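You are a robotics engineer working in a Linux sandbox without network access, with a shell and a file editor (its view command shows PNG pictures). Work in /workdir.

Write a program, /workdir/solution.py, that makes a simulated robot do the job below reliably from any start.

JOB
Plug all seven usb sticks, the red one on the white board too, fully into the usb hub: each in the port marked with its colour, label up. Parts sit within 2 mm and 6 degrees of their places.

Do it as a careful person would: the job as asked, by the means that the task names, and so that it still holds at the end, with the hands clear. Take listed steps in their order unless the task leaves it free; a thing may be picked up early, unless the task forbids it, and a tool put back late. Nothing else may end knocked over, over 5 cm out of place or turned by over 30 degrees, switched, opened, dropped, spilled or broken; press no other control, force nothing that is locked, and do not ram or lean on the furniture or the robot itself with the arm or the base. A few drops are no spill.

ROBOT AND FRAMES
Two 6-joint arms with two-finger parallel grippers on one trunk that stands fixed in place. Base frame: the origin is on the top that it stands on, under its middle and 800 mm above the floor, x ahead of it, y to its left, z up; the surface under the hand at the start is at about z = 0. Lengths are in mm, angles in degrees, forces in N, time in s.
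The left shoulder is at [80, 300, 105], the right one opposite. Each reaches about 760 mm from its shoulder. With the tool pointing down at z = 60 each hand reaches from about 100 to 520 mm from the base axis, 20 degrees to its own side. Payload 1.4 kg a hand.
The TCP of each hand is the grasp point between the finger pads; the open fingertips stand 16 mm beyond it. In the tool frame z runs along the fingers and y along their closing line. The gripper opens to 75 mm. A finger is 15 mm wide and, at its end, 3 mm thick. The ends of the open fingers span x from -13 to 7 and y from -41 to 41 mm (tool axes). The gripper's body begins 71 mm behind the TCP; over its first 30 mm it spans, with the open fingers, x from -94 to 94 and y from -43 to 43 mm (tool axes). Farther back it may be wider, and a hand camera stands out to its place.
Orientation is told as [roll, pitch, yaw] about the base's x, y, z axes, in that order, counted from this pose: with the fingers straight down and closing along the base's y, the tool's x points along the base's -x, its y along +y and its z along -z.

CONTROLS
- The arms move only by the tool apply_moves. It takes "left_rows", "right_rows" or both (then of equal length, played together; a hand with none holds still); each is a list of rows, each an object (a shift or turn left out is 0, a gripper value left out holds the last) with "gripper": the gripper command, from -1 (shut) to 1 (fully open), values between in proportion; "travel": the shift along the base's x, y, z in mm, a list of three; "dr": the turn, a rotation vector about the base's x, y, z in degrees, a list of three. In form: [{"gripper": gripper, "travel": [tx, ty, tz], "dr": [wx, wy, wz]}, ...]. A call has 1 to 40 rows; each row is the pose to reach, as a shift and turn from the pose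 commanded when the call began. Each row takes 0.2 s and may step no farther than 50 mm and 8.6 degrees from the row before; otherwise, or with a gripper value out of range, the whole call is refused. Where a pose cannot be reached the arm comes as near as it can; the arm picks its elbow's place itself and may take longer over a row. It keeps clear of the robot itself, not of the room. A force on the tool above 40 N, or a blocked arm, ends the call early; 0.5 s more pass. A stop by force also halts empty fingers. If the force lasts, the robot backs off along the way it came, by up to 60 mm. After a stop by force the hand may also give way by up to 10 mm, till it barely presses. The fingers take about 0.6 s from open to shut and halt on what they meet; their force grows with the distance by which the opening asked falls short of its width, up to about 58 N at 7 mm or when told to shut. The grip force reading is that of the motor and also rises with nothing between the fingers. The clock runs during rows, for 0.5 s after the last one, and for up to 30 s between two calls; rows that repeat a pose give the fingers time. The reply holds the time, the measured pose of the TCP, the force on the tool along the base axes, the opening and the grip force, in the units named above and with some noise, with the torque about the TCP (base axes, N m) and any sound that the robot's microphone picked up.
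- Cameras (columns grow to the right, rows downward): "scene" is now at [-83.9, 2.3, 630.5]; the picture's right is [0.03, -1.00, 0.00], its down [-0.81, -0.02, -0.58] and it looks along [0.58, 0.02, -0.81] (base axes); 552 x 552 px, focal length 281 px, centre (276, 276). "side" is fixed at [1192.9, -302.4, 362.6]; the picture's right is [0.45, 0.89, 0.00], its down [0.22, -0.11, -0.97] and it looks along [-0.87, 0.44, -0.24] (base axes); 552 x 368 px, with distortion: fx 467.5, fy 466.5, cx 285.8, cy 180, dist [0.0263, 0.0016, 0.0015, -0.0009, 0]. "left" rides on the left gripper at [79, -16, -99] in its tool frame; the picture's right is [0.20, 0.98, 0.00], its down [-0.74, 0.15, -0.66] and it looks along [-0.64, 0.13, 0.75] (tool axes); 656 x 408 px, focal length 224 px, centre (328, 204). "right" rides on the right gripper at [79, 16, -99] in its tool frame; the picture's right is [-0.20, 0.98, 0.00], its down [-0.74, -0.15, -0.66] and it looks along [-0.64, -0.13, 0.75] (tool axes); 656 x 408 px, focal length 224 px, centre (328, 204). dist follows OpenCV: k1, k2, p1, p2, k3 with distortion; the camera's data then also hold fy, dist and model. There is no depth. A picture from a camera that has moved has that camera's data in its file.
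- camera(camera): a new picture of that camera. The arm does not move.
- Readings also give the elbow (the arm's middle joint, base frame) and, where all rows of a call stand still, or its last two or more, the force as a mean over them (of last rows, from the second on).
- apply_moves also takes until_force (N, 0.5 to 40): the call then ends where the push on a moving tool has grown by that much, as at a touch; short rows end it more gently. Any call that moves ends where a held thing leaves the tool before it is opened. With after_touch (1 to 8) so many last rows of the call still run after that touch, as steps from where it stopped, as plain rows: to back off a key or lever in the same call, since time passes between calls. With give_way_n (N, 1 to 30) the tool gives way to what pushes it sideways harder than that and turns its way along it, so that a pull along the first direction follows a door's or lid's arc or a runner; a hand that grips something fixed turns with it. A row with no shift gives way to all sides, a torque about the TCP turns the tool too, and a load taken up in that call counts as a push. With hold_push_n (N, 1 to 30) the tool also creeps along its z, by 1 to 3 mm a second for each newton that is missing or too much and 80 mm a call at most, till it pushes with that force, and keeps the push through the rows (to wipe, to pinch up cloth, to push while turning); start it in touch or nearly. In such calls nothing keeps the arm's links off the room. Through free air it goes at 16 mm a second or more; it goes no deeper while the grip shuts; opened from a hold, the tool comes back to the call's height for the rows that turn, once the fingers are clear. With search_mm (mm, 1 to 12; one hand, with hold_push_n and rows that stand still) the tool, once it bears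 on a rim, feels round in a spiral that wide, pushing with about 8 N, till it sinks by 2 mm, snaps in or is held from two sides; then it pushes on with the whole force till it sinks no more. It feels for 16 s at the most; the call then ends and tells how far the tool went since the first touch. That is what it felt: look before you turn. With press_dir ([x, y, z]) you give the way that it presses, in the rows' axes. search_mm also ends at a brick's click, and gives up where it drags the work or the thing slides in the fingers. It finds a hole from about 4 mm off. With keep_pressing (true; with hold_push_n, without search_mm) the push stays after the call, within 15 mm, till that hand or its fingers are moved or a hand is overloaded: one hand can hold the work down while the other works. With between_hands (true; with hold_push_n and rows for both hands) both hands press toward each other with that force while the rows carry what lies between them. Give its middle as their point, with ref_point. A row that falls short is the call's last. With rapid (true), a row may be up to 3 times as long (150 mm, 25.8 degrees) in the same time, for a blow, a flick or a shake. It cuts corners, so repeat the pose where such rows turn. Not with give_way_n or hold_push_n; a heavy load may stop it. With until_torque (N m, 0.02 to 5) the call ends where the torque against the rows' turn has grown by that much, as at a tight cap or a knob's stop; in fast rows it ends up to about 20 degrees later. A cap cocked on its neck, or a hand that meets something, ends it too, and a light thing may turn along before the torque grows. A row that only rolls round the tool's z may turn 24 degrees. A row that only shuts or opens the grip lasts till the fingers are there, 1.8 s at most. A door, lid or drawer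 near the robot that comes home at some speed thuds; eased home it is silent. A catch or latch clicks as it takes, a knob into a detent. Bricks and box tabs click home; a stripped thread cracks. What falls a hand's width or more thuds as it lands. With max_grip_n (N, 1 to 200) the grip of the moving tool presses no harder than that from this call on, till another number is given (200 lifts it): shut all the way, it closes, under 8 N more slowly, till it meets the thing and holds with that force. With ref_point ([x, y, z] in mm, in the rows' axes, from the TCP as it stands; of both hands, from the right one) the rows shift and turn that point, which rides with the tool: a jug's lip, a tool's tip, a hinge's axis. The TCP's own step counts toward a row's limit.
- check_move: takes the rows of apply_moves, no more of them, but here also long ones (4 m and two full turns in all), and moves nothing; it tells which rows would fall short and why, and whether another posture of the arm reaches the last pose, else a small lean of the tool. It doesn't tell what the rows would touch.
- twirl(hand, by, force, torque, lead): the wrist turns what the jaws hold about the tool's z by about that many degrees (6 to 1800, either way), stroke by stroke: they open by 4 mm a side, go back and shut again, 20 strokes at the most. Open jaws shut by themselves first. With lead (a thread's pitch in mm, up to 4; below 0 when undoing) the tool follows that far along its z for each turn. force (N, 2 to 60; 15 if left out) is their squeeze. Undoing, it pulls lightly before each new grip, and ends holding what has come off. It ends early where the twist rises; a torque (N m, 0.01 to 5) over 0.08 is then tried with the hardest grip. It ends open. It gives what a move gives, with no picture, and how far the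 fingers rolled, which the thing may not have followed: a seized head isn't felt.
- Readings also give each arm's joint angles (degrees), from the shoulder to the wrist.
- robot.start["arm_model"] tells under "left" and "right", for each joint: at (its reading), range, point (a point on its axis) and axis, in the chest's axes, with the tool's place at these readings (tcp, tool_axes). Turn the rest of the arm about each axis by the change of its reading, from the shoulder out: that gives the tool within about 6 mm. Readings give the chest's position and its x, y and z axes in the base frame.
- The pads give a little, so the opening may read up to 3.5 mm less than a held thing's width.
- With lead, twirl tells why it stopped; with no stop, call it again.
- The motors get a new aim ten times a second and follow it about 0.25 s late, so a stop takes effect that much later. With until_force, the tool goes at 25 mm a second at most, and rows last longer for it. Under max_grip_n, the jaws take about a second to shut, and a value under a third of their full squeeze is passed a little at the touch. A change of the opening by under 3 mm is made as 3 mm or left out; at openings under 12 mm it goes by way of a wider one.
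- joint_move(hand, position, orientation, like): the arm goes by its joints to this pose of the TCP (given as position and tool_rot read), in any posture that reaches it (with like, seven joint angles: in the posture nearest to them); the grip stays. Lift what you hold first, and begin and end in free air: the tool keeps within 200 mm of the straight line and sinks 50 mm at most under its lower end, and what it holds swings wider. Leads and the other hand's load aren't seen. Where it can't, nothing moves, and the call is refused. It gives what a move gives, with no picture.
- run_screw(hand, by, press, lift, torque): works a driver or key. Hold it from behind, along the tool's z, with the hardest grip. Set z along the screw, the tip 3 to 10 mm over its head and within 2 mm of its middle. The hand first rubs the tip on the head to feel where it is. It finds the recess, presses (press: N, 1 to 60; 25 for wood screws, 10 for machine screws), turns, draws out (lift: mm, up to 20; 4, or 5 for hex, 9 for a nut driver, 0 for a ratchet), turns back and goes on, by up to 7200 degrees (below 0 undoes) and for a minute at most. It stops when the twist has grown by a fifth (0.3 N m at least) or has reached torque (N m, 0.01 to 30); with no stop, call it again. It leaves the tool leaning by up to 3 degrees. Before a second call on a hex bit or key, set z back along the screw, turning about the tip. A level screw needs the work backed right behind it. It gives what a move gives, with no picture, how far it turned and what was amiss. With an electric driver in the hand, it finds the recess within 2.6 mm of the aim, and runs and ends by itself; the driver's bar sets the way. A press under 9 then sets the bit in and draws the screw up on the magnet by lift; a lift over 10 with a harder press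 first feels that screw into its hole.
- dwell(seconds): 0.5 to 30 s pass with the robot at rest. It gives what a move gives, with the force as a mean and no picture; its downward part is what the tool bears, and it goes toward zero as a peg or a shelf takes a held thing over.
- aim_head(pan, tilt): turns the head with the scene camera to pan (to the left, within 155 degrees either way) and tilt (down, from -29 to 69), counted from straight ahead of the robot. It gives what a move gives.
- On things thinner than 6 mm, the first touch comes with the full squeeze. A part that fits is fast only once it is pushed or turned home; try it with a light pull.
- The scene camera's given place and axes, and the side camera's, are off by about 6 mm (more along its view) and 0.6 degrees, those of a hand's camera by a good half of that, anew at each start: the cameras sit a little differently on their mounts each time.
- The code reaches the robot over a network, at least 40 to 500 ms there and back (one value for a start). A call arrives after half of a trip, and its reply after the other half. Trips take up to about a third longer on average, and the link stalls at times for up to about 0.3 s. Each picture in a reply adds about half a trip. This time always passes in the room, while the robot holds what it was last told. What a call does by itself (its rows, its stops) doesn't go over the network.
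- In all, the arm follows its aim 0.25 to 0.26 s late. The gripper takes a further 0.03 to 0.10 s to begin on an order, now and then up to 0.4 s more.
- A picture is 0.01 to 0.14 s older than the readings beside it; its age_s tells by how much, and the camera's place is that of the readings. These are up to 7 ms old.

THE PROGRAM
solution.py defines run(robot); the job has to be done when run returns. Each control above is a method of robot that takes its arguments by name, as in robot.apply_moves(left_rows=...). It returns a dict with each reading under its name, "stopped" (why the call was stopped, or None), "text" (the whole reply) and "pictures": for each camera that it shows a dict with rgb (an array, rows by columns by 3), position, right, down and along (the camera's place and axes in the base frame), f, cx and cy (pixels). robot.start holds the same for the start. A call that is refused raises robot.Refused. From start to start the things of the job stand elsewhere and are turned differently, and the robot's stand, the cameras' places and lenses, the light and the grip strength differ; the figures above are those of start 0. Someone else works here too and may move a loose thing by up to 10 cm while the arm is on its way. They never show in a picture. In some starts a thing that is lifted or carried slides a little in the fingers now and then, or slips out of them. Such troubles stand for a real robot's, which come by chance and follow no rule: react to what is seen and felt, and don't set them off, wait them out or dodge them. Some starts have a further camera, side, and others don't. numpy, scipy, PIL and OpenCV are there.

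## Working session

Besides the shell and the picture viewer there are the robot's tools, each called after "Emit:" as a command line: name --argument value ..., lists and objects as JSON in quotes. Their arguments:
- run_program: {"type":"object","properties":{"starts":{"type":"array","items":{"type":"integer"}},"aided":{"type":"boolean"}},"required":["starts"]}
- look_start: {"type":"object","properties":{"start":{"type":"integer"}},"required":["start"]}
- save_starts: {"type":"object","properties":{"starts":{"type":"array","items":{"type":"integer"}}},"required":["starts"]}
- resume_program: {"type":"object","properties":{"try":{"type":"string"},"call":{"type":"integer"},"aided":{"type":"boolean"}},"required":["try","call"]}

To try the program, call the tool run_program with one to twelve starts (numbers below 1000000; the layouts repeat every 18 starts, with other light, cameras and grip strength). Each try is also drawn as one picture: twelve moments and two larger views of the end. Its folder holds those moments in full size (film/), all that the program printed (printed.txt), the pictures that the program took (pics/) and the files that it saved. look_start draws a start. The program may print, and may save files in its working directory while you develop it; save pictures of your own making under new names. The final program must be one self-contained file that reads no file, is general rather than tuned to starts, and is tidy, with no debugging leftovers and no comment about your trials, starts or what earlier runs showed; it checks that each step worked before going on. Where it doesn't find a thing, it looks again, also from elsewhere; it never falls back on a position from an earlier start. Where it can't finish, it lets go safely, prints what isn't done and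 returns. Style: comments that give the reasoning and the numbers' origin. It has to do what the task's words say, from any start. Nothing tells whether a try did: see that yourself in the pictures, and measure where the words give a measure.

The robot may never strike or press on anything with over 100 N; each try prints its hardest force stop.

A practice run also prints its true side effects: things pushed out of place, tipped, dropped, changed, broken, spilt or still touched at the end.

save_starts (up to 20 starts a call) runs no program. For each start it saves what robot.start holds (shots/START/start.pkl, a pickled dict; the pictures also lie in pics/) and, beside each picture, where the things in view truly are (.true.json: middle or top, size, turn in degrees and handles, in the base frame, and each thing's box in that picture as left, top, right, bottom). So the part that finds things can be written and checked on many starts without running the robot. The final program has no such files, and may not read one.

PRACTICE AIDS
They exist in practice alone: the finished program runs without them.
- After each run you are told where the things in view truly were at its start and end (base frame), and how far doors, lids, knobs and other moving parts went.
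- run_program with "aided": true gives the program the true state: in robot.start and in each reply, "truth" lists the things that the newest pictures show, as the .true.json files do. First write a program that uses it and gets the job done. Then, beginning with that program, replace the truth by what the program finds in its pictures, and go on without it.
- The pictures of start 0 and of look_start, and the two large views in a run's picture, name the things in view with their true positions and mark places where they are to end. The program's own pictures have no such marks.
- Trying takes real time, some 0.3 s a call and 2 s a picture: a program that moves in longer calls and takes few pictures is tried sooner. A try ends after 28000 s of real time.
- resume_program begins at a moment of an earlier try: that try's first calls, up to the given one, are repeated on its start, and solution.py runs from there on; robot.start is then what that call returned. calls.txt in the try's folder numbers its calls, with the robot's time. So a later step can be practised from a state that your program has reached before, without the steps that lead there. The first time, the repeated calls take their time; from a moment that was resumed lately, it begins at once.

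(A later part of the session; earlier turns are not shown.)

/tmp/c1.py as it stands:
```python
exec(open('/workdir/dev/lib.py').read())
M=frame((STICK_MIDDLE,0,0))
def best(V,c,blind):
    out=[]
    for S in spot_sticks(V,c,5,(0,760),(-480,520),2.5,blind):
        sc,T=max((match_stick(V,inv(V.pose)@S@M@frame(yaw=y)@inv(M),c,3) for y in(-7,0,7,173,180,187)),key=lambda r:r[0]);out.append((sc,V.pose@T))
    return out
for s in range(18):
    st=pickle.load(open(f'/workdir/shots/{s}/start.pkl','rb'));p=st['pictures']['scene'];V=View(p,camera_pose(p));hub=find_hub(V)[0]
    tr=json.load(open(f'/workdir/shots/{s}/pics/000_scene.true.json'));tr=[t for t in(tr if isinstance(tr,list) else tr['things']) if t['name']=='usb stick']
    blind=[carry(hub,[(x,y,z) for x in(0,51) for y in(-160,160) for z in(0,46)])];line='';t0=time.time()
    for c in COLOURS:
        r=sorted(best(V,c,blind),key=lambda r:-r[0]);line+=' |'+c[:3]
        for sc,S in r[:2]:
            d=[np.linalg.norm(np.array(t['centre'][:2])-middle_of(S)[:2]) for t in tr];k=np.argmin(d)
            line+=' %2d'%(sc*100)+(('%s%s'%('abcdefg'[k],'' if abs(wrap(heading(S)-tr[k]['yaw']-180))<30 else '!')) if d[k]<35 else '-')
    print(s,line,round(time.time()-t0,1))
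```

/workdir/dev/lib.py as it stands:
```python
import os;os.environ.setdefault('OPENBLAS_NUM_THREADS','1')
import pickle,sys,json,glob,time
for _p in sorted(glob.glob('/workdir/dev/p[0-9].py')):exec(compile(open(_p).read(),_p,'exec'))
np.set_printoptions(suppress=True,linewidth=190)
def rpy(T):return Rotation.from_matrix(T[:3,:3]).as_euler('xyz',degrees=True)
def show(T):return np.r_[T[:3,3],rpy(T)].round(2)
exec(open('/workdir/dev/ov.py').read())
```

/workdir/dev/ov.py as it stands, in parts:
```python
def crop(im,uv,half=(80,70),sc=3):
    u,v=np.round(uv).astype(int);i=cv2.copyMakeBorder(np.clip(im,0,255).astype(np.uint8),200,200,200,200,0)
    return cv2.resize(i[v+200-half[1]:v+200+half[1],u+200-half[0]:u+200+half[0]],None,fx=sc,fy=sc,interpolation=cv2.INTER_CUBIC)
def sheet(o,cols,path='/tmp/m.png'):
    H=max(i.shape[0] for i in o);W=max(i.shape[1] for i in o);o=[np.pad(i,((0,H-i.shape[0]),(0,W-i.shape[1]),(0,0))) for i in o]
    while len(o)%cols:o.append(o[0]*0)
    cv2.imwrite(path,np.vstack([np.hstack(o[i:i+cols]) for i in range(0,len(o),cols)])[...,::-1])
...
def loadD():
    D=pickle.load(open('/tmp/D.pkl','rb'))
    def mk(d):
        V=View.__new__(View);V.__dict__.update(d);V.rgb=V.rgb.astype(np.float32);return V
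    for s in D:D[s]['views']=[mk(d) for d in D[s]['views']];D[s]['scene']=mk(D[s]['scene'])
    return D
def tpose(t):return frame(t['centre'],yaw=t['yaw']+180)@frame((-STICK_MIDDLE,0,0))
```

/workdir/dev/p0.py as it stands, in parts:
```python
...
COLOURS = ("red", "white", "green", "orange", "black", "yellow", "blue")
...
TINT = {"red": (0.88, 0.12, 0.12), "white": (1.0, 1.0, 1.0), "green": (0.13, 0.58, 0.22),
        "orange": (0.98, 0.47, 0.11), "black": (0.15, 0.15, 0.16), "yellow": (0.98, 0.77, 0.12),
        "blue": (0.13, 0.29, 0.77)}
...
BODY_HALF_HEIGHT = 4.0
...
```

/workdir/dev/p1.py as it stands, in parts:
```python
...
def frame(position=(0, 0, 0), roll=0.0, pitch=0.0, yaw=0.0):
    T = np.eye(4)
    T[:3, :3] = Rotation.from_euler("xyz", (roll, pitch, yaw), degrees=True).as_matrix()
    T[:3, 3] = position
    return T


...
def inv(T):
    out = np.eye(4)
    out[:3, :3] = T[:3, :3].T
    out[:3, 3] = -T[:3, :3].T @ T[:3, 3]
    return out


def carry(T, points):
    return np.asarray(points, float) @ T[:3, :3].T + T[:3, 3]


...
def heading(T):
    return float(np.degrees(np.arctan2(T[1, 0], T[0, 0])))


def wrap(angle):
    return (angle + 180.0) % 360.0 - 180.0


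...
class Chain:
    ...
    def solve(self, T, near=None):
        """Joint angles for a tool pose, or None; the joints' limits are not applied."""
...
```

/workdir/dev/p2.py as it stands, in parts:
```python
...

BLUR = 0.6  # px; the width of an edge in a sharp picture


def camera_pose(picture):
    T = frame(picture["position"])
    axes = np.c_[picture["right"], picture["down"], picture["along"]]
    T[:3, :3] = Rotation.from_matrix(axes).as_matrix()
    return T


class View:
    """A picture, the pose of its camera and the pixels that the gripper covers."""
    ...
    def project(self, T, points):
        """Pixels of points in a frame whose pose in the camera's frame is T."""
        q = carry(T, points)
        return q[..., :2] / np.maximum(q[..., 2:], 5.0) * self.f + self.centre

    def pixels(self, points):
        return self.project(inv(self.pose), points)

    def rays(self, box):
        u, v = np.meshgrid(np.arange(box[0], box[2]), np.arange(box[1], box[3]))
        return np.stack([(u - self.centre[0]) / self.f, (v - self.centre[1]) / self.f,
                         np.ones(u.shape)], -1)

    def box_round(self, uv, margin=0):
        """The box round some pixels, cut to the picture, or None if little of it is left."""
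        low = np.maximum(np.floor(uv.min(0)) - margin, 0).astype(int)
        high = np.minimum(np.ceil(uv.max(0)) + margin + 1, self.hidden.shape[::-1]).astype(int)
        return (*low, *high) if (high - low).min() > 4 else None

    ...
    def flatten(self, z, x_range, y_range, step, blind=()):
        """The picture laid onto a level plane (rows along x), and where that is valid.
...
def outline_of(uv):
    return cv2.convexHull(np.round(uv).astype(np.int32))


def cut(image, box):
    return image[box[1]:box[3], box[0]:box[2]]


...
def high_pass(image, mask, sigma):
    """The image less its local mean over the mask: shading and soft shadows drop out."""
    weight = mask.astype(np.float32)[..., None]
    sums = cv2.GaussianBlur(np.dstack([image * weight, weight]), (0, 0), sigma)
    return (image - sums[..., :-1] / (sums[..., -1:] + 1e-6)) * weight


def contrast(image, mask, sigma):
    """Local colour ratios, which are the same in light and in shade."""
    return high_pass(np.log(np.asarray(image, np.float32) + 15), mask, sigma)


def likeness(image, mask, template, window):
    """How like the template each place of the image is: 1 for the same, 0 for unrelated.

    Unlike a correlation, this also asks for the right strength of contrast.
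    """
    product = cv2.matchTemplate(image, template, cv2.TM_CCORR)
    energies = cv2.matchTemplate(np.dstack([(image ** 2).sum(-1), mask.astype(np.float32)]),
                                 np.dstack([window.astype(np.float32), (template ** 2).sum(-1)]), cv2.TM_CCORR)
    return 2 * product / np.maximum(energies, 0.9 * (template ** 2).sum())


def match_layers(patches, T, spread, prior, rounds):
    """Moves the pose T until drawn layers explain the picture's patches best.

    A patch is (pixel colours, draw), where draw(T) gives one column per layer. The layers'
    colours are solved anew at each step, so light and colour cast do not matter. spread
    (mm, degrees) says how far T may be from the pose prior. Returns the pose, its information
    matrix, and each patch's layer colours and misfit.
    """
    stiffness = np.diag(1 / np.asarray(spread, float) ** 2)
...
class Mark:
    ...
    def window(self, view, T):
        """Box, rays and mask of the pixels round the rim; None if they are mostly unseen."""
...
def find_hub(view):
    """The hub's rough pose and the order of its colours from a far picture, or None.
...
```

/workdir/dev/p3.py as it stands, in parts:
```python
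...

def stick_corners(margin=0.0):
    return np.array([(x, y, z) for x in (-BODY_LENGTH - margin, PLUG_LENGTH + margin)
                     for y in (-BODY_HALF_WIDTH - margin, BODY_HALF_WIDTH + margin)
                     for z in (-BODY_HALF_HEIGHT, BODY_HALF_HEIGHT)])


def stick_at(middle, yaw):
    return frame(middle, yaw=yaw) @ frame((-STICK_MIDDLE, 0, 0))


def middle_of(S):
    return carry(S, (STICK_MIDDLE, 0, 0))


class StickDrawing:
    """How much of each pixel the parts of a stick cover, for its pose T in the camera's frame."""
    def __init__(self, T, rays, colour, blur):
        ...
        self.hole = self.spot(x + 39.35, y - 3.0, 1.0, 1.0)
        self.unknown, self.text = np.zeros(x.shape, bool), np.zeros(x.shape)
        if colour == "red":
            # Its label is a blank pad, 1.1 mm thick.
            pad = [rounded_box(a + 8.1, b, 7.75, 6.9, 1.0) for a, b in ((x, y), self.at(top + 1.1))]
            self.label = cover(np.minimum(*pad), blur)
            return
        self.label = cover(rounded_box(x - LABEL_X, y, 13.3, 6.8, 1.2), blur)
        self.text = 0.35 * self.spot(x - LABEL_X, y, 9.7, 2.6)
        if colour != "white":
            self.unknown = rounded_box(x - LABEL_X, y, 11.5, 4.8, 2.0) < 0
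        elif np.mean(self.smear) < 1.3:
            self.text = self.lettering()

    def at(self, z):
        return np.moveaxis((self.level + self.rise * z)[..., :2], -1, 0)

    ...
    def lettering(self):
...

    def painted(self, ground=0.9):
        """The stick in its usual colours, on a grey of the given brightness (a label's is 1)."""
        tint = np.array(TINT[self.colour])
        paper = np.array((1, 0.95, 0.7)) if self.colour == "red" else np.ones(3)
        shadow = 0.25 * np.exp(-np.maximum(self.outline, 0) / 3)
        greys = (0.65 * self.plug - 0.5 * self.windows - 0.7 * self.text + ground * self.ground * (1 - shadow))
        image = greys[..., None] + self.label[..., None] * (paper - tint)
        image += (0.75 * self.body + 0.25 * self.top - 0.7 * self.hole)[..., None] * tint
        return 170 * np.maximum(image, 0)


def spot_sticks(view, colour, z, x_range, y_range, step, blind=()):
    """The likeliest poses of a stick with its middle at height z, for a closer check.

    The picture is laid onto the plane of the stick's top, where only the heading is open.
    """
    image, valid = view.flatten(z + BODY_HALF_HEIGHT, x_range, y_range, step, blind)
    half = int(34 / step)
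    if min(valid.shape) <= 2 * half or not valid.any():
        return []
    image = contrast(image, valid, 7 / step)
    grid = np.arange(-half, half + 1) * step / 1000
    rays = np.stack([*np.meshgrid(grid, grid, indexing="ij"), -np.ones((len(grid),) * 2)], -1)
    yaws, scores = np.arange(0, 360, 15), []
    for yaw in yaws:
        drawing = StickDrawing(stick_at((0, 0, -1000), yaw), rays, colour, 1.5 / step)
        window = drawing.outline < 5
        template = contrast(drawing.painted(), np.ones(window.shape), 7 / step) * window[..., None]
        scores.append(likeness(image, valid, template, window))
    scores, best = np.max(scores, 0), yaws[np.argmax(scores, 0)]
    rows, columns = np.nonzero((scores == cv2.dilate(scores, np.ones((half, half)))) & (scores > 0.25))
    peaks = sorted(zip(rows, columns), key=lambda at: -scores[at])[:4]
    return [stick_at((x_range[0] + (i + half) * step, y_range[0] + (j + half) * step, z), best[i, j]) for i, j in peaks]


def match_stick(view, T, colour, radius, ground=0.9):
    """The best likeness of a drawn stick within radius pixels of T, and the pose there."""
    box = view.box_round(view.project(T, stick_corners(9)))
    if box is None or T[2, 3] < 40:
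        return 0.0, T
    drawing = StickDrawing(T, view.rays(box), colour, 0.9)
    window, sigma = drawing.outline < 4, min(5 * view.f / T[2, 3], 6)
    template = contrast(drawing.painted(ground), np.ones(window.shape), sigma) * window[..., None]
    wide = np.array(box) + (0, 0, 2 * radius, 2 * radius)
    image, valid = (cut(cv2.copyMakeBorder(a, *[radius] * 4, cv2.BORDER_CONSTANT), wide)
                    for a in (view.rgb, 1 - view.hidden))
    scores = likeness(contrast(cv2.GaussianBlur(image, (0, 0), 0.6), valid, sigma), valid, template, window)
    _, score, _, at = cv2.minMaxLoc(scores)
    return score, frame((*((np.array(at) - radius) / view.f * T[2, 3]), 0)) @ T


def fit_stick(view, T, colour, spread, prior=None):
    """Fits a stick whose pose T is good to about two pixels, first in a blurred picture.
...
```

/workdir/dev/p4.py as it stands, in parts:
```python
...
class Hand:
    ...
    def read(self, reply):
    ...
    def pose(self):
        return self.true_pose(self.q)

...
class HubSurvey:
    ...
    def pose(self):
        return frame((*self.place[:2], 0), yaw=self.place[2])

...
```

View /tmp/m.png

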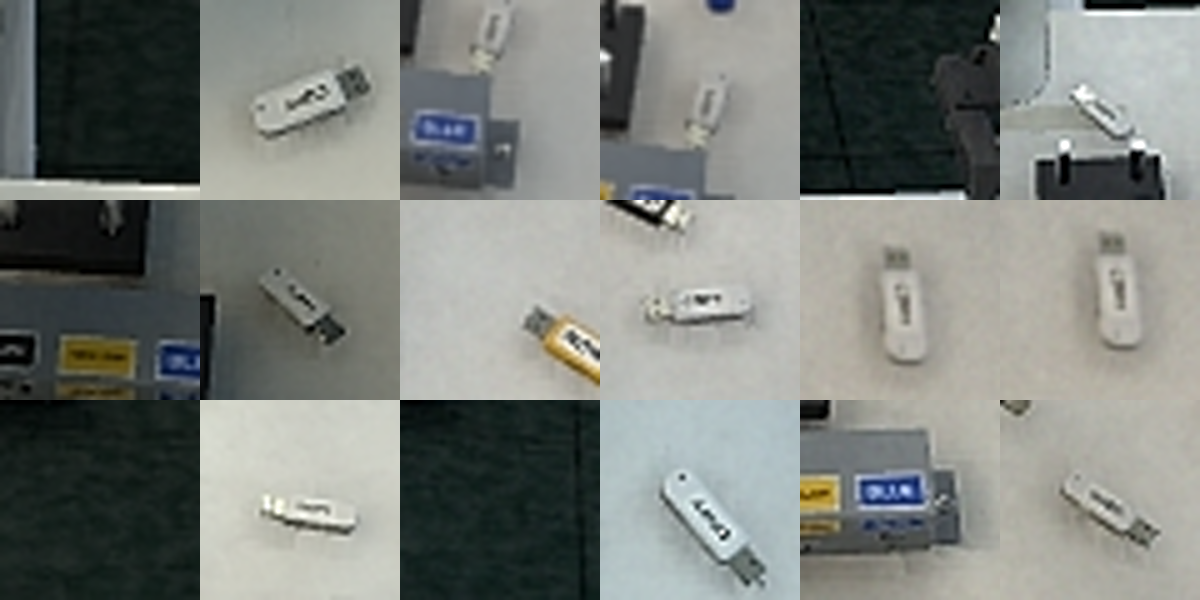

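```bash
cd /workdir; python3 - <<'E'
s=open('/workdir/dev/p2.py').read()
i=s.index('def contrast(');j=s.index('def likeness(')
s=s[:i]+'''def contrast(image, mask, sigma):
    """Local colour ratios, which are the same in light and in shade; hue counts more than brightness."""
    logs = np.log(np.asarray(image, np.float32) + 25)
    return high_pass(HUE_GAIN * logs - (HUE_GAIN - 1) * logs.mean(-1, keepdims=True), mask, sigma)


'''+s[j:]
s=s.replace('''sharp picture
''','''sharp picture
HUE_GAIN = 2.2
''',1)
open('/workdir/dev/p2.py','w').write(s)
s=open('/workdir/dev/p3.py').read()
i=s.index('    def painted(');j=s.index('def spot_sticks(')
s=s[:i]+'''    def templates(self, window, sigma, ground=0.85):
        """The stick's usual contrast on a grey ground (a label's brightness is 1).

        The metal plug may mirror a lamp or the dark room. On the white stick that changes
        much of what is seen, so both are drawn.
        """
        tint = np.array(TINT[self.colour])
        paper = np.array((1, 0.95, 0.7)) if self.colour == "red" else np.ones(3)
        shadow = 0.25 * np.exp(-np.maximum(self.outline, 0) / 2.5)
        image = (0.7 * self.body + 0.3 * self.top - 0.7 * self.hole)[..., None] * tint
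        image += self.label[..., None] * (paper - tint)
        image += (ground * self.ground * (1 - shadow) - 0.8 * self.text)[..., None]
        for shine in (0.55, 1.1) if self.colour == "white" else (0.7,):
            plug = 0.5 * (self.plug - self.plug_top) + shine * (self.plug_top - 0.8 * self.windows)
            painted = 170 * np.maximum(image + plug[..., None], 0)
            yield contrast(painted, np.ones(window.shape), sigma) * window[..., None]


'''+s[j:]
s=s.replace('''        template = contrast(drawing.painted(), np.ones(window.shape), 7 / step) * window[..., None]
        scores.append(likeness(image, valid, template, window))
''','''        scores.append(likeness(image, valid, drawing.templates(window, 7 / step), window))
''')
s=s.replace('''    template = contrast(drawing.painted(ground), np.ones(window.shape), sigma) * window[..., None]
''','')
s=s.replace('''    scores = likeness(contrast(cv2.GaussianBlur(image, (0, 0), 0.6), valid, sigma), valid, template, window)
''','''    image = contrast(cv2.GaussianBlur(image, (0, 0), 0.6), valid, sigma)
    scores = likeness(image, valid, drawing.templates(window, sigma, ground), window)
''').replace('ground=0.9):','ground=0.85):')
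open('/workdir/dev/p3.py','w').write(s)
s=open('/workdir/dev/p2.py').read()
i=s.index('def likeness(');j=s.index('def match_layers(')
s=s[:i]+'''def likeness(image, mask, templates, window):
    """How like one of the templates each place of the image is: 1 for the same, 0 for unrelated.

    Unlike a correlation, this also asks for the right strength of contrast. Up to a tenth of
    a template may be hidden without loss.
    """
    scores = []
    for template in templates:
        product = cv2.matchTemplate(image, template, cv2.TM_CCORR)
        energies = cv2.matchTemplate(np.dstack([(image ** 2).sum(-1), mask.astype(np.float32)]),
                                     np.dstack([window.astype(np.float32), (template ** 2).sum(-1)]), cv2.TM_CCORR)
        scores.append(2 * product / np.maximum(energies, 1.5 * (template ** 2).sum()))
    return np.max(scores, 0)


'''+s[j:]
s=s.replace(''' Up to a tenth of
    a template may be hidden without loss.''',''' A place that is
    mostly hidden scores low.''')
open('/workdir/dev/p2.py','w').write(s)
E
python3 /tmp/c1.py
```

```text
0  |red 45f 36d! |whi 62- 50- |gre 69c 58e |ora 77d 64f |bla 75e 64c |yel 71d 65f |blu 77g 48- 6.5
1  |red 48d! 46- |whi 55- 52- |gre 71c 56e |ora 72d 62f |bla 75e 68g |yel 64f 64d |blu 73g 48- 6.1
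2  |red 44- 44- |whi 64b 58- |gre 73c 61e |ora 79d 56f |bla 83e 69c |yel 71d 57f |blu 70g 50e 6.2
3  |red 48a! 39- |whi 71b 60- |gre 71c 60e |ora 74d 73f |bla 79e 73c |yel 75f 66d |blu 78g 51e 6.1
4  |red 77a 67a! |whi 52- 47- |gre 68c 50e |ora 74d 74f |bla 66e 61c |yel 73f 70d |blu 67g 47- 6.2
5  |red 46- 45- |whi 59b 55- |gre 78c 59e |ora 67f 67d |bla 79e 71c |yel 69f 59d |blu 79g 49- 5.9
6  |red 46a 40d! |whi 60- 50- |gre 75c 53g |ora 81d 65f |bla 69e 68g |yel 75d 66f |blu 81g 47- 6.2
7  |red 36- 32- |whi 52- 52- |gre 65c 53e |ora 85d 58f |bla 71e 44- |yel 79d 59f |blu 69g 45e 6.1
8  |red 53a! 39a! |whi 60- 48- |gre 82c 55e |ora 84d 76f |bla 75c 72e |yel 79f 78d |blu 66g 50c 6.2
9  |red 80a 67a! |whi 61b 49- |gre 57c 52e |ora 77d 62f |bla 68e 67c |yel 71d 64f |blu 75g 53- 6.1
10  |red 74a 66- |whi 77b 51- |gre 69c 63e |ora 80d 51a! |bla 83e 74c |yel 74d 47f |blu 73g 51e 6.3
11  |red 74a 62- |whi 79b 49- |gre 73c 53e |ora 69d 63f |bla 73e 70g |yel 64f 63d |blu 82g 48- 6.4
12  |red 53a! 44a! |whi 49- 46- |gre 72c 47e |ora 78d 74f |bla 62e 41- |yel 76f 72d |blu 74g 43- 6.5
13  |red 70a 57a! |whi 59- 56b |gre 72c 56e |ora 64d 59a! |bla 76e 68g |yel 55d 51f |blu 80g 52- 6.3
14  |red 47- 42- |whi 51- 48- |gre 73c 50e |ora 83d 52- |bla 65e 47- |yel 77d 50- |blu 75g 47- 6.3
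15  |red 33d 32- |whi 54- 50- |gre 74c 55e |ora 60d 44f |bla 72e 70g |yel 54d 40f |blu 77g 47c 6.4
16  |red 69a! 64a! |whi 56- 53- |gre 64c 51e |ora 72d 64f |bla 68e 46- |yel 67d 65f |blu 68g 44- 6.3
17  |red 69a 64a! |whi 59b 56- |gre 76c 54- |ora 68f 48- |bla 68e 64c |yel 70f 47- |blu 70g 52- 6.3
```

```bash
cd /workdir; cat >> dev/p3.py <<'E'


def colour_of(view, T, guess):
    """The colour of the stick at T, from the hue of its body against that of its label."""
    box = view.box_round(view.project(T, stick_corners(4)))
    drawing = StickDrawing(T, view.rays(box), guess, 1.0)
    seen = (drawing.outline < 2) & ~drawing.unknown & (cut(view.hidden, box) == 0)
    layers = np.stack([drawing.top - drawing.label, drawing.label, drawing.body - drawing.top, drawing.text,
                       drawing.plug, drawing.ground], -1)[seen]
    body, label = np.linalg.solve(layers.T @ layers + 0.01 * np.eye(6), layers.T @ cut(view.rgb, box)[seen])[:2]
    # The share of red, green and blue light that the body swallows; blur thins all three alike.
    swallowed = 1 - body / np.maximum(label / paper_of(guess), 1)
    if np.linalg.norm(swallowed) < 0.4:
        return "white"
    usual = {colour: 1 - np.array(tint) for colour, tint in TINT.items() if colour != "white"}
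    return max(usual, key=lambda colour: usual[colour] @ swallowed / np.linalg.norm(usual[colour]))


def find_sticks(view, colour, z, x_range, y_range, step, blind=()):
    """Likeness and rough pose of the things in a picture that look like this stick."""
    found = []
    for S in spot_sticks(view, colour, z, x_range, y_range, step, blind):
        guesses = [inv(view.pose) @ stick_at(middle_of(S), heading(S) + turn) for turn in (-6, 0, 6, 174, 180, 186)]
        score, T = max((match_stick(view, T, colour, 3) for T in guesses), key=lambda match: match[0])
        if score > 0.3:
            found.append((score - 0.25 * (colour_of(view, T, colour) != colour), view.pose @ T))
    return sorted(found, key=lambda entry: -entry[0])
E
python3 - <<'E'
s=open('/workdir/dev/p3.py').read()
s=s.replace('''        tint = np.array(TINT[self.colour])
        paper = np.array((1, 0.95, 0.7)) if self.colour == "red" else np.ones(3)
''','''        tint, paper = np.array(TINT[self.colour]), paper_of(self.colour)
''').replace('''def stick_corners(''','''def paper_of(colour):
    return np.array((1, 0.97, 0.75) if colour == "red" else (1, 1, 1))


def stick_corners(''',1)
open('/workdir/dev/p3.py','w').write(s)
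E
cat > /tmp/c3.py <<'E'
exec(open('/workdir/dev/lib.py').read())
D=loadD();o=[]
for s in D:
    if s==41:continue
    hub=D[s]['hub'];tr=D[s]['truth'];blind=[carry(hub,[(x,y,z) for x in(0,51) for y in(-160,160) for z in(0,46)])]
    Vs=[D[s]['scene']]+[V for V in D[s]['views'] if V.tag=='survey'];print(s,len(tr),len(Vs))
    for c in COLOURS:
        t0=time.time();r=[]
        for i,V in enumerate(Vs):
            for sc,S in find_sticks(V,c,5,(0,760),(-480,520),2.5,blind):r.append((sc,S,i))
        r.sort(key=lambda r:-r[0]);line=''
        for sc,S,i in r[:8]:
            d=[np.linalg.norm(np.array(t['centre'][:2])-middle_of(S)[:2]) for t in tr];k=np.argmin(d)
            line+=' %2d'%(sc*100)+(('%s%s'%('abcdefg'[k],'' if abs(wrap(heading(S)-tr[k]['yaw']-180))<30 else '!')) if d[k]<45 else '-')+'/%d'%i
            if c=='white' and d[k]>45 and len(o)<24:o.append(crop(Vs[i].rgb,Vs[i].pixels(middle_of(S)),(25,25),3))
        print('  %6s'%c,line,round(time.time()-t0,1))
sheet(o,8)
E
python3 /tmp/c3.py
```

```text
20 7 9
     red  63a/7 61-/5 44a!/5 43a/7 38-/0 34a!/7 29d/6 21d/0 7.6
   white  79b/3 77b/1 70b/2 55-/0 54-/1 53-/5 53-/1 53-/4 13.1
   green  88c/7 81c/2 67c/0 62-/4 59-/1 52-/0 43-/4 37e/8 7.0
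  orange  93d/6 87d/2 78d/0 58f/7 58f/5 56f/6 53-/0 50f/3 6.8
   black  86e/7 85e/8 73e/0 61-/2 60-/4 55-/6 53-/2 51-/6 7.4
  yellow  87f/7 85f/5 83f/6 77f/3 76f/1 68f/0 63d/6 60f/4 7.4
    blue  88g/3 84g/5 83g/1 82g/2 76g/8 63g/0 41g/4 36-/2 7.5
29 7 9
     red  66a!/0 58-/1 49a!/2 47a!/7 45a!/5 44a/0 43a!/4 41-/0 7.3
   white  76b/8 71-/6 67b/2 66-/3 59-/8 55-/6 55-/5 52-/4 13.1
   green  89c/7 86c/8 84c/2 71c/0 57-/5 51-/4 43e/4 42-/1 7.5
  orange  92d/7 89d/5 87d/2 85d/3 84d/6 71d/0 70d/1 61f/5 7.5
   black  91e/1 90e/3 89e/2 75e/0 64-/2 62-/1 61-/5 54e!/0 7.4
  yellow  88f/5 88f/8 62d/7 58d/5 57d/2 55f/0 54d/6 54d/3 7.5
    blue  91g/2 89g/7 81g/8 79g/0 56-/2 51-/4 50g!/0 44-/8 7.4
50 7 9
     red  63-/5 48a!/5 42-/0 40-/0 23-/4 19-/6 16d!/0 12-/1 7.4
   white  68b/7 61b/0 60-/0 59-/5 55-/0 55-/6 55b!/0 55-/4 13.5
   green  88c/5 84c/3 82c/1 58-/4 45-/2 43c/0 39e/4 38e/7 7.7
  orange  95d/6 90d/2 90d/7 59f/7 59f/3 58f/5 57f/1 56f/6 7.5
   black  87e/4 85e/1 85e/2 70c/0 61e/0 53-/2 52-/1 49-/6 7.3
  yellow  87f/3 86f/7 85f/5 84f/1 82f/6 66d/6 61d/2 60d/7 7.4
    blue  89g/5 87g/3 87g/7 84g/6 80g/8 70g/0 26-/0 25g!/4 7.4
67 7 9
     red  93a/4 84a/0 60a/8 59a!/5 59a!/6 59a!/5 58a!/6 55a!/4 7.4
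   white  80b/3 75b/2 75b/4 66-/0 64b/0 56-/4 55-/7 53-/8 13.4
   green  89c/7 82c/0 82c/8 80c/6 80c/5 53-/2 42c!/3 40e/5 7.4
  orange  85d/7 78d/0 68f/0 64d/6 57f/7 57f/2 55f/5 55f/8 7.3
   black  92e/7 91e/5 90e/6 85e/0 83e/2 59-/2 59-/7 53-/0 7.3
  yellow  84f/7 83f/2 82f/8 81f/5 79f/1 55d/7 46d/0 43f/0 7.0
    blue  82g/0 59-/2 54g!/0 37-/1 31e/5 31e/6 30e/7 28e/0 7.5
76 7 9
     red  79a/5 76a!/1 72a/0 60a!/5 59a!/0 54a!/2 46a!/4 45-/0 7.5
   white  77b/7 77b/5 60-/3 57-/4 56-/0 55-/8 54-/2 51-/8 14.2
   green  83c/6 81c/5 80c/3 79c/8 75c/0 47-/4 42e/2 41-/0 7.9
  orange  88d/7 84d/5 83d/0 80d/6 76d/8 73f/2 55f/0 54f/8 7.5
   black  90e/5 89e/8 87e/2 84e/3 66e/0 58-/5 54e!/5 52-/6 7.6
  yellow  83f/0 82f/8 57d/7 53d/5 53d/0 50d/6 48f/2 45d/8 7.9
    blue  87g/8 85g/5 66g/0 65g/3 45-/0 35e/2 32e/3 29e/5 7.9
```

View /tmp/m.png

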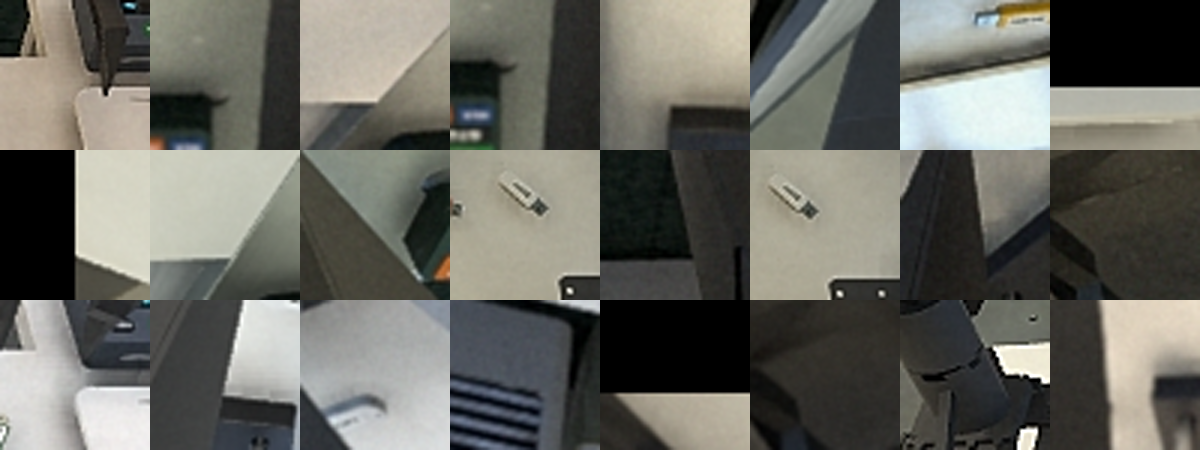

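```bash
cd /workdir; cat > /tmp/c4.py <<'E'
exec(open('/workdir/dev/lib.py').read())
D=loadD();s=50;V=D[s]['scene'];o=[]
for sc,S in find_sticks(V,'white',5,(0,760),(-480,520),2.5):
    T=inv(V.pose)@S;box=V.box_round(V.project(T,stick_corners(9)));d=StickDrawing(T,V.rays(box),'white',.9);w=d.outline<4;sg=min(5*V.f/T[2,3],6)
    I=contrast(cv2.GaussianBlur(cut(V.rgb,box),(0,0),.6),np.ones(w.shape),sg)*w[...,None];ts=list(d.templates(w,sg))
    print(round(sc,2),show(S),box,sg,[(round(float((I*t).sum()),2),round(float((t*t).sum()),2)) for t in ts],(I*I).sum())
    o+=[cv2.resize(np.clip(a,0,255).astype(np.uint8),None,fx=6,fy=6,interpolation=0) for a in(cut(V.rgb,box),128+300*I,128+300*ts[0],128+300*ts[1])]
sheet(o,4)
E
python3 /tmp/c4.py
```

```text
0.61 [ 161.89 -183.11    5.      0.      0.   -135.  ] (np.int64(317), np.int64(274), np.int64(347), np.int64(301)) 1.6441676866152304 [(2.73, 2.18), (0.18, 1.64)] 6.730871
0.61 [ 147.15 -183.31    5.      0.      0.    -36.  ] (np.int64(321), np.int64(285), np.int64(347), np.int64(314)) 1.6606212413790875 [(1.79, 2.1), (-0.46, 1.21)] 3.7896333
0.56 [ 149.16 -193.06    5.      0.      0.     39.  ] (np.int64(329), np.int64(284), np.int64(358), np.int64(313)) 1.6583058058510416 [(1.71, 2.32), (-0.87, 1.71)] 3.831404
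0.55 [ 158.89 -195.38    6.35    0.      0.    126.  ] (np.int64(329), np.int64(276), np.int64(358), np.int64(301)) 1.650431559564006 [(1.61, 1.96), (-0.81, 1.37)] 3.8313484
```

View /tmp/m.png

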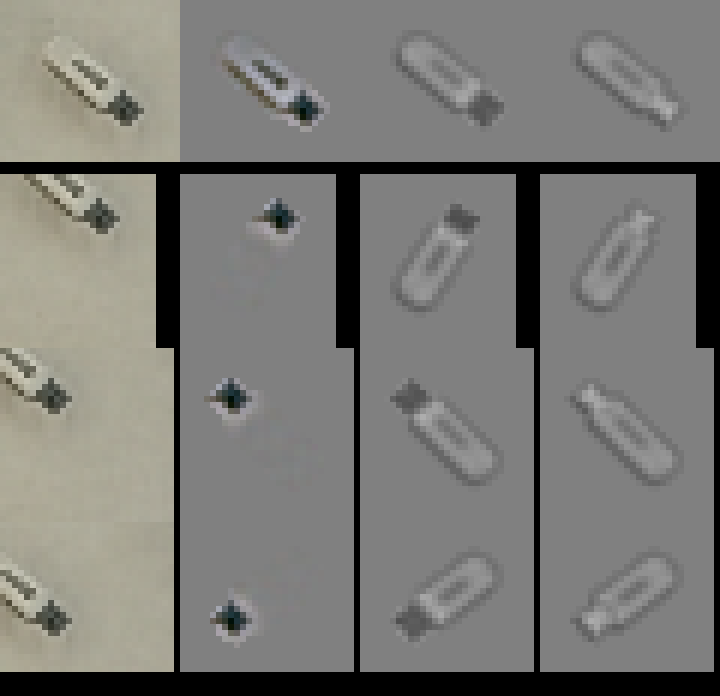

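```bash
cd /workdir; python3 - <<'E'
s=open('/workdir/dev/p2.py').read()
i=s.index('def likeness(');j=s.index('def match_layers(')
s=s[:i]+'''def likeness(image, mask, template, weights):
    """How like the template each place of the image is: 1 for the same, 0 for unrelated.

    Unlike a correlation, this also asks for the right strength of contrast. A place that is
    mostly hidden scores low.
    """
    energy = (template ** 2).sum(-1) * weights
    product = cv2.matchTemplate(image, template * weights[..., None], cv2.TM_CCORR)
    energies = cv2.matchTemplate(np.dstack([(image ** 2).sum(-1), mask.astype(np.float32)]),
                                 np.dstack([weights, energy]), cv2.TM_CCORR)
    return 2 * product / np.maximum(energies, 1.5 * energy.sum() + 1e-3)


'''+s[j:]
open('/workdir/dev/p2.py','w').write(s)
s=open('/workdir/dev/p3.py').read()
i=s.index('    def templates(');j=s.index('def spot_sticks(')
s=s[:i]+'''    def template(self, sigma, ground=0.85):
        """The stick's usual contrast on a grey ground (a label's brightness is 1), and weights.

        The metal plug may mirror a lamp or the dark room, so it counts for little.
        """
        tint = np.array(TINT[self.colour])
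        shadow = TUNE[0] * np.exp(-np.maximum(self.outline, 0) / 2.5)
        image = (TUNE[1] * self.body + (1 - TUNE[1]) * self.top - 0.7 * self.hole)[..., None] * tint
        image += self.label[..., None] * (paper_of(self.colour) - tint)
        image += (ground * self.ground * (1 - shadow) - TUNE[2] * self.text + 0.6 * self.plug - 0.5 * self.windows)[..., None]
        weights = (self.outline < 4) * np.where(self.at(0)[0] < -0.5, 1, TUNE[3] if self.colour == "white" else 1)
        return contrast(170 * np.maximum(image, 0), np.ones(weights.shape), sigma), weights.astype(np.float32)


TUNE = [0.25, 0.7, 0.9, 0.15]


'''+s[j:]
s=s.replace('''        window = drawing.outline < 5
        scores.append(likeness(image, valid, drawing.templates(window, 7 / step), window))
''','''        scores.append(likeness(image, valid, *drawing.template(7 / step)))
''')
s=s.replace('''    window, sigma = drawing.outline < 4, min(5 * view.f / T[2, 3], 6)
''','''    sigma = min(5 * view.f / T[2, 3], 6)
''').replace('drawing.templates(window, sigma, ground), window)','*drawing.template(sigma, ground))')
open('/workdir/dev/p3.py','w').write(s)
E
cat > /tmp/c5.py <<'E'
exec(open('/workdir/dev/lib.py').read())
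D=loadD();C=[]
box=lambda hub:[carry(hub,[(x,y,z) for x in(0,51) for y in(-160,160) for z in(0,46)])]
for s in range(18):
    st=pickle.load(open(f'/workdir/shots/{s}/start.pkl','rb'));p=st['pictures']['scene'];V=View(p,camera_pose(p))
    tr=json.load(open(f'/workdir/shots/{s}/pics/000_scene.true.json'));tr=[t for t in(tr if isinstance(tr,list) else tr['things']) if t['name']=='usb stick']
    C.append(([V],box(find_hub(V)[0]),tr[1]))
for s in D:
    if s!=41:C.append(([V for V in D[s]['views'] if V.tag=='survey'],box(D[s]['hub']),D[s]['truth'][1]))
for tune in([.25,.7,.9,.15],[.3,.6,1.1,.15],[.3,.6,1.1,.05],[.15,.6,1.1,.3]):
    TUNE[:]=tune;line=[]
    for Vs,bl,t in C:
        r=[f for V in Vs for f in find_sticks(V,'white',5,(0,700),(-420,450),2.5,bl)]
        ok=[np.linalg.norm(np.array(t['centre'][:2])-middle_of(S)[:2])<35 for _,S in r]
        a=max([(sc,abs(wrap(heading(S)-t['yaw']-180))<30) for (sc,S),k in zip(r,ok) if k]+[(0,1)]);b=max([sc for (sc,S),k in zip(r,ok) if not k]+[0])
        line.append('%d%s/%d'%(a[0]*100,'' if a[1] else '!',b*100))
    print(tune,' '.join(line))
E
python3 /tmp/c5.py
```

```text
[0.25, 0.7, 0.9, 0.15] 72/34 53/46 48/47 70!/54 51/30 69/52 31/32 51!/40 0/63 59/19 84/39 73/0 50!/54 66/45 67/0 67/43 65/0 66/63 79/59 77/71 72/56 84/58 77/66
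[0.3, 0.6, 1.1, 0.15] 79/33 62/56 51/44 75!/54 58/0 75/54 36/64 60/33 0/67 63/36 84/43 79/63 62/56 68/52 74/0 74/42 72/0 71/64 84/63 79/74 77/67 83/66 83/64
[0.3, 0.6, 1.1, 0.05] 78/34 63/60 56/57 76!/55 61/37 77/57 37/32 61/15 0/69 63/59 85/45 81/64 64/60 75/53 75/0 75/36 73/55 72/60 84/68 81/75 79/79 84/64 83/68
[0.15, 0.6, 1.1, 0.3] 0/57 55/41 46/42 72!/33 19!/30 68/45 59/27 54/44 0/46 65/41 84/33 72/0 0/50 66/42 70/51 73/33 70/9 68/38 85/48 76/61 71/64 84/39 82/63
```

```bash
cd /workdir; python3 - <<'E'
s=open('/workdir/dev/p3.py').read()
s=s.replace('TUNE[0]','0.3').replace('(TUNE[1] * self.body + (1 - TUNE[1]) * self.top','(0.6 * self.body + 0.4 * self.top').replace('TUNE[3]','0.15').replace('''TUNE = [0.25, 0.7, 0.9, 0.15]


''','')
s=s.replace('''        image += (ground * self.ground * (1 - shadow) - TUNE[2] * self.text + 0.6 * self.plug - 0.5 * self.windows)[..., None]
''','''        greys = ground * self.ground * (1 - shadow) - self.text + 0.6 * self.plug - 0.5 * self.windows
''').replace('contrast(170 * np.maximum(image, 0), np.ones(weights.shape), sigma), weights.astype(np.float32)','''(contrast(170 * np.maximum(image + greys[..., None], 0), np.ones(weights.shape), sigma),
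                weights.astype(np.float32))''').replace('self.text = 0.35 * self.spot','self.text = 0.4 * self.spot').replace('self.text = self.lettering()','self.text = 0.85 * self.lettering()')
open('/workdir/dev/p3.py','w').write(s)
E
cat > /tmp/c6.py <<'E'
exec(open('/workdir/dev/lib.py').read())
D=loadD()
for s in D:
    hub=D[s]['hub'];blind=[carry(hub,[(x,y,z) for x in(0,51) for y in(-160,160) for z in(0,46)])];line=''
    for V in D[s]['views']:
        if not V.tag.startswith('hover') or not V.truth:continue
        t=min(V.truth,key=lambda t:np.linalg.norm(np.array(t['centre'])-V.tool[:3,3]));c=COLOURS[int(V.tag[-1])];m=np.array(t['centre'])
        if np.linalg.norm((m-V.tool[:3,3])[:2])>60:continue
        t0=time.time();r=find_sticks(V,c,m[2],(m[0]-150,m[0]+150),(m[1]-150,m[1]+150),1.5,blind);line+=' |%s'%c[:3]
        for sc,S in r[:2]:
            ok=np.linalg.norm((middle_of(S)-m)[:2])<30
            line+=' %d%s'%(sc*100,('+' if abs(wrap(heading(S)-t['yaw']-180))<20 else '!') if ok else '-')
            if c in('white',):f=fit_stick(V,inv(V.pose)@S,c,np.array((8,8,8,.5,.5,8)));line+='(%d)'%(f[2]*100 if f else 0)
    print(s,line,round(time.time()-t0,1))
E
python3 /tmp/c6.py
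```

```text
20  |red 30- |red |whi 74+(38) 50-(44) |whi 41-(78) 35-(71) |blu 87+ |blu 81+ 0.8
29  |red 79+ 48- |red 70+ 32- |whi 82+(36) 32-(68) |whi 71+(49) 34-(71) |gre 90+ |gre 87+ |ora 91+ |ora 87+ |bla 87+ |bla 85+ |yel 89+ |yel 86+ |blu 93+ |blu 93+ 0.6
41  |red 63- 40! |red |whi 82+(46) 35-(79) |whi 68+(56) |gre 88+ |gre 87+ |ora 85+ |ora 80+ |bla 50+ 36- |bla 48+ |yel 59+ 46- |blu |blu 0.7
50  |whi 71+(45) 45-(80) |whi 56+(68) 45-(79) |gre 81+ 32- |gre 69+ |ora 89+ |ora 87+ |bla 82+ 43- |bla 73+ |blu 85+ |blu 82+ 0.6
67  |gre 83+ |gre 75+ |ora 84+ 54- |ora 81+ 48- |bla 90+ |bla 89+ |yel 86+ 54- |yel 82+ 43- |blu 93+ 29- |blu 90+ 31- 0.5
76  |red 61+ 35- |red |whi 82+(38) 41-(44) |whi 74+(47) 46-(80) |gre 82+ 37- |gre 82+ 32- |ora 81+ |ora 59+ |bla 86+ 41- |bla 79+ 33- |yel 79+ |yel 80+ |blu 23- |blu 24- 0.4
```

```bash
cd /workdir; cat > /tmp/c7.py <<'E'
exec(open('/workdir/dev/lib.py').read())
D=loadD();o=[]
for s in(20,76):
    for V in D[s]['views']:
        if V.tag!='hover0':continue
        t=D[s]['truth'][0];im=V.rgb.copy();im[V.hidden>0]=im[V.hidden>0]*.6+(0,0,90);im=im.astype(np.uint8)
        cv2.polylines(im,[outline_of(V.pixels(carry(tpose(t),stick_corners())))],True,(0,255,0),1);o.append(im);print(show(V.tool@frame(pitch=180)))
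sheet(o,2)
E
python3 /tmp/c7.py
```

```text
[622.82 390.75  96.19   0.33 -39.72   0.84]
[622.71 392.23  49.15   0.47 -40.41   0.82]
[634.58 258.94  95.    -0.08 -39.6    4.89]
[635.63 258.88  49.98  -0.28 -40.29   4.98]
```

View /tmp/m.png

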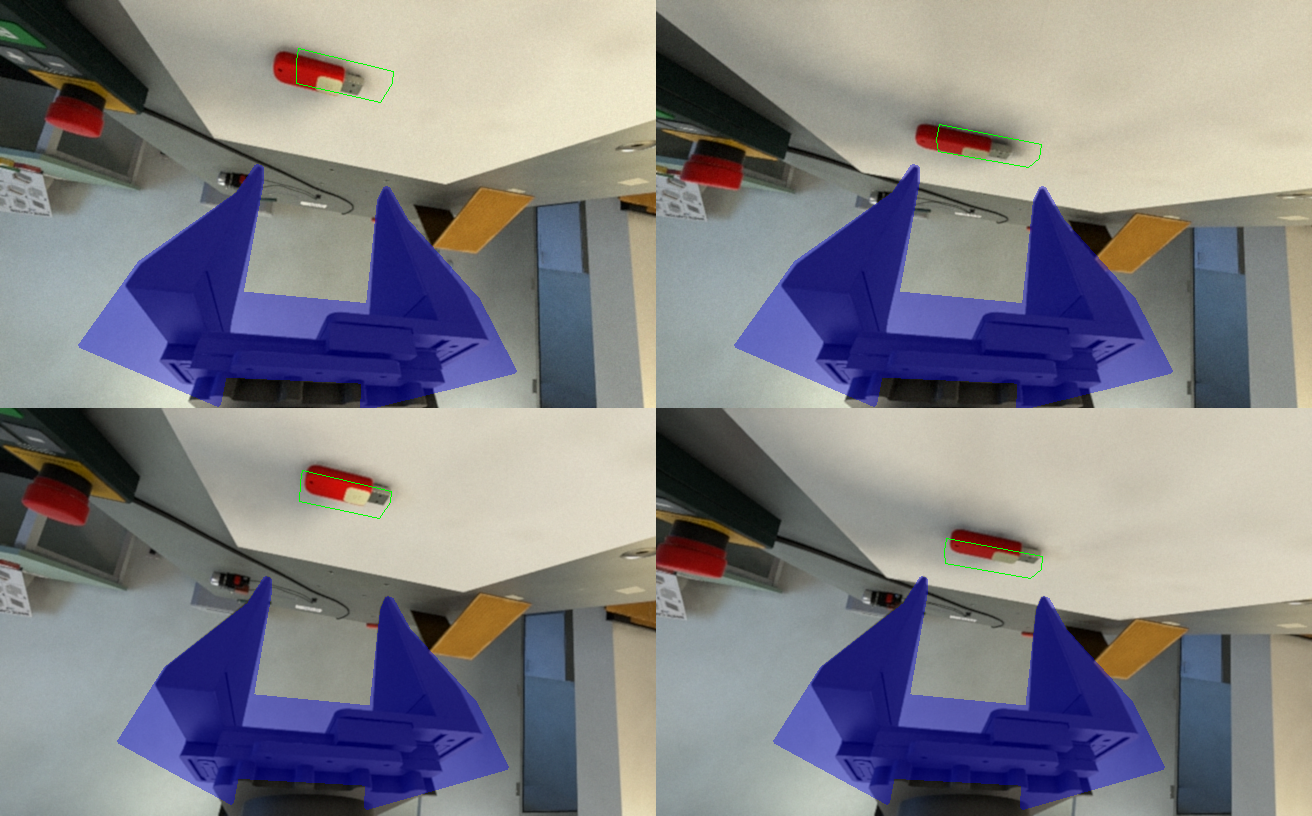

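```bash
cd /workdir; python3 - <<'E'
s=open('/workdir/dev/p3.py').read()
i=s.index('def spot_sticks(');j=s.index('def match_stick(')
s=s[:i]+'''def spot_sticks(view, colour, centre, reach, blind):
    """The likeliest poses of a stick within reach mm of centre and level with it.

    The picture is laid onto the plane of the stick's top, where only the heading is open.
    """
    camera = view.pose[:3, 3] - centre
    step = float(np.clip(np.linalg.norm(camera) / view.f * 1.3, 1.5, 2.6))
    half = int(38 / step)
    x_range, y_range = (centre[k] + np.array([-1, 1]) * (reach + half * step) for k in (0, 1))
    image, valid = view.flatten(centre[2] + BODY_HALF_HEIGHT, x_range, y_range, step, blind)
    if valid.mean() < 0.05:
        return []
    image = contrast(image, valid, 7 / step)
    grid = np.arange(-half, half + 1) * step
    rays = np.dstack([*np.meshgrid(grid, grid, indexing="ij"), np.full((len(grid),) * 2, BODY_HALF_HEIGHT)]) - camera
    yaws = np.arange(0, 360, 15)
    scores = [likeness(image, valid, *StickDrawing(stick_at(-camera, yaw), rays, colour, 0.9).template(7 / step))
              for yaw in yaws]
    scores, best = np.max(scores, 0), yaws[np.argmax(scores, 0)]
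    rows, columns = np.nonzero((scores == cv2.dilate(scores, np.ones((half, half)))) & (scores > 0.3))
    peaks = sorted(zip(rows, columns), key=lambda at: -scores[at])[:3]
    return [stick_at(centre + (i * step - reach, j * step - reach, 0), best[i, j]) for i, j in peaks]


'''+s[j:]
i=s.index('def find_sticks(')
s=s[:i]+'''def find_sticks(view, colour, centre, reach, blind=()):
    """Likeness and rough pose of the things round centre that look like this stick, best first."""
    found = []
    for S in spot_sticks(view, colour, np.array(centre, float), reach, blind):
        guesses = [inv(view.pose) @ stick_at(middle_of(S), heading(S) + turn) for turn in (-6, 0, 6, 174, 180, 186)]
        score, T = max((match_stick(view, T, colour, 4) for T in guesses), key=lambda match: match[0])
        if score > 0.4:
            found.append((score - 0.25 * (colour_of(view, T, colour) != colour), view.pose @ T))
    return sorted(found, key=lambda entry: -entry[0])
'''
open('/workdir/dev/p3.py','w').write(s)
E
sed -i 's/find_sticks(V,c,m\[2\],(m\[0\]-150,m\[0\]+150),(m\[1\]-150,m\[1\]+150),1.5,blind)/find_sticks(V,c,m+(15,-20,0),120,blind)/' /tmp/c6.py; python3 /tmp/c6.py
cat > /tmp/c8.py <<'E'
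exec(open('/workdir/dev/lib.py').read())
D=loadD()
def search(V,c,blind):
    out=[]
    for x in(130,370,610):
        for y in(-330,-90,150,390):
            m=np.array((x,y,17 if c=='red' else 4.))
            if np.linalg.norm(m-V.pose[:3,3])/V.f<(3.6 if V.f>250 else 2.4):out+=find_sticks(V,c,m,125,blind)
    return out
for s in (20,29,50):
    hub=D[s]['hub'];tr=D[s]['truth'];blind=[carry(hub,[(x,y,z) for x in(0,51) for y in(-160,160) for z in(0,46)])]
    Vs=[D[s]['scene']]+[V for V in D[s]['views'] if V.tag=='survey']
    for c in('red','white','yellow'):
        t0=time.time();r=sorted([(*f,i) for i,V in enumerate(Vs) for f in search(V,c,blind)],key=lambda r:-r[0]);line=''
        for sc,S,i in r[:9]:
            d=[np.linalg.norm(np.array(t['centre'][:2])-middle_of(S)[:2]) for t in tr];k=np.argmin(d)
            line+=' %2d'%(sc*100)+(('%s%s'%('abcdefg'[k],'' if abs(wrap(heading(S)-tr[k]['yaw']-180))<30 else '!')) if d[k]<45 else '-')+'/%d'%i
        print(s,'%6s'%c,line,round(time.time()-t0,1))
E
python3 /tmp/c8.py
```

```text
20  |red 85+ |red 79+ |whi 74+(38) 53-(60) |whi 43-(78) 16-(58) |blu 87+ 18- |blu 83+ 0.5
29  |red 82+ 47- |red 75+ |whi 77+(36) 58-(28) |whi 73+(49) 46-(78) |gre 91+ |gre 89+ |ora 90+ |ora 89+ |bla 88+ |bla 84+ |yel 88+ |yel 88+ |blu 94+ 31- |blu 93+ 32- 0.5
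41  |red 71- |red 54- |whi 81+(46) 32-(0) |whi 71+(56) 22-(0) |gre 90+ |gre 90+ |ora 84+ |ora 80+ |bla 49+ |bla 47+ |yel 58+ 45- |blu |blu 0.3
50  |whi 74+(45) 51-(69) |whi 55+(68) 53-(59) |gre 84+ |gre 76+ |ora 91+ |ora 88+ |bla 84+ 46- |bla 78+ |blu 89+ 28- |blu 81+ 28- 0.6
67  |gre 82+ 18- |gre 81+ 25- |ora 85+ 51- |ora 83+ 50- |bla 88+ |bla 88+ |yel 87+ 54- |yel 83+ 41- |blu 92+ |blu 90+ 0.5
76  |red 67+ |red 54+ |whi 82+(38) 51-(64) |whi 74+(47) 47-(78) |gre 82+ 30- |gre 81+ 32- |ora 83+ |ora 57+ |bla 87+ 42- |bla 87+ 43- |yel 80+ |yel 80+ |blu 23- |blu 24- 0.3
20    red  25d/2 24d/6 23f/6 23-/1 22-/4 20-/1 19-/1 19-/2 19e/2 12.9
20  white  85b/3 81b/1 78b/8 76b/2 73-/8 72b/5 71b/7 70-/3 69-/6 17.4
20 yellow  88f/7 87f/5 84f/6 79f/1 78f/3 64d/6 59f/4 57d/2 47f/8 12.4
29    red  87a/4 56a!/2 51a!/2 49a!/4 47-/1 47-/1 44a!/7 43a!/4 42-/4 13.3
29  white  79b/5 78b/6 76b/8 75-/8 74-/2 74-/1 72b/7 70-/8 70b/2 17.1
29 yellow  90f/8 88f/5 64d/7 59d/5 59d/2 57d/3 57d/6 54d/1 47d/8 12.0
50    red  31d/2 29d/7 25-/5 24-/4 24-/1 20f/6 20-/1 18-/1 18e/7 12.0
50  white  76b/2 74b/8 74-/2 73b/7 68-/8 66-/3 64-/6 64-/2 63-/6 15.0
50 yellow  88f/3 86f/7 86f/5 84f/1 82f/6 65d/6 63d/7 62d/2 16c/6 11.5
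```

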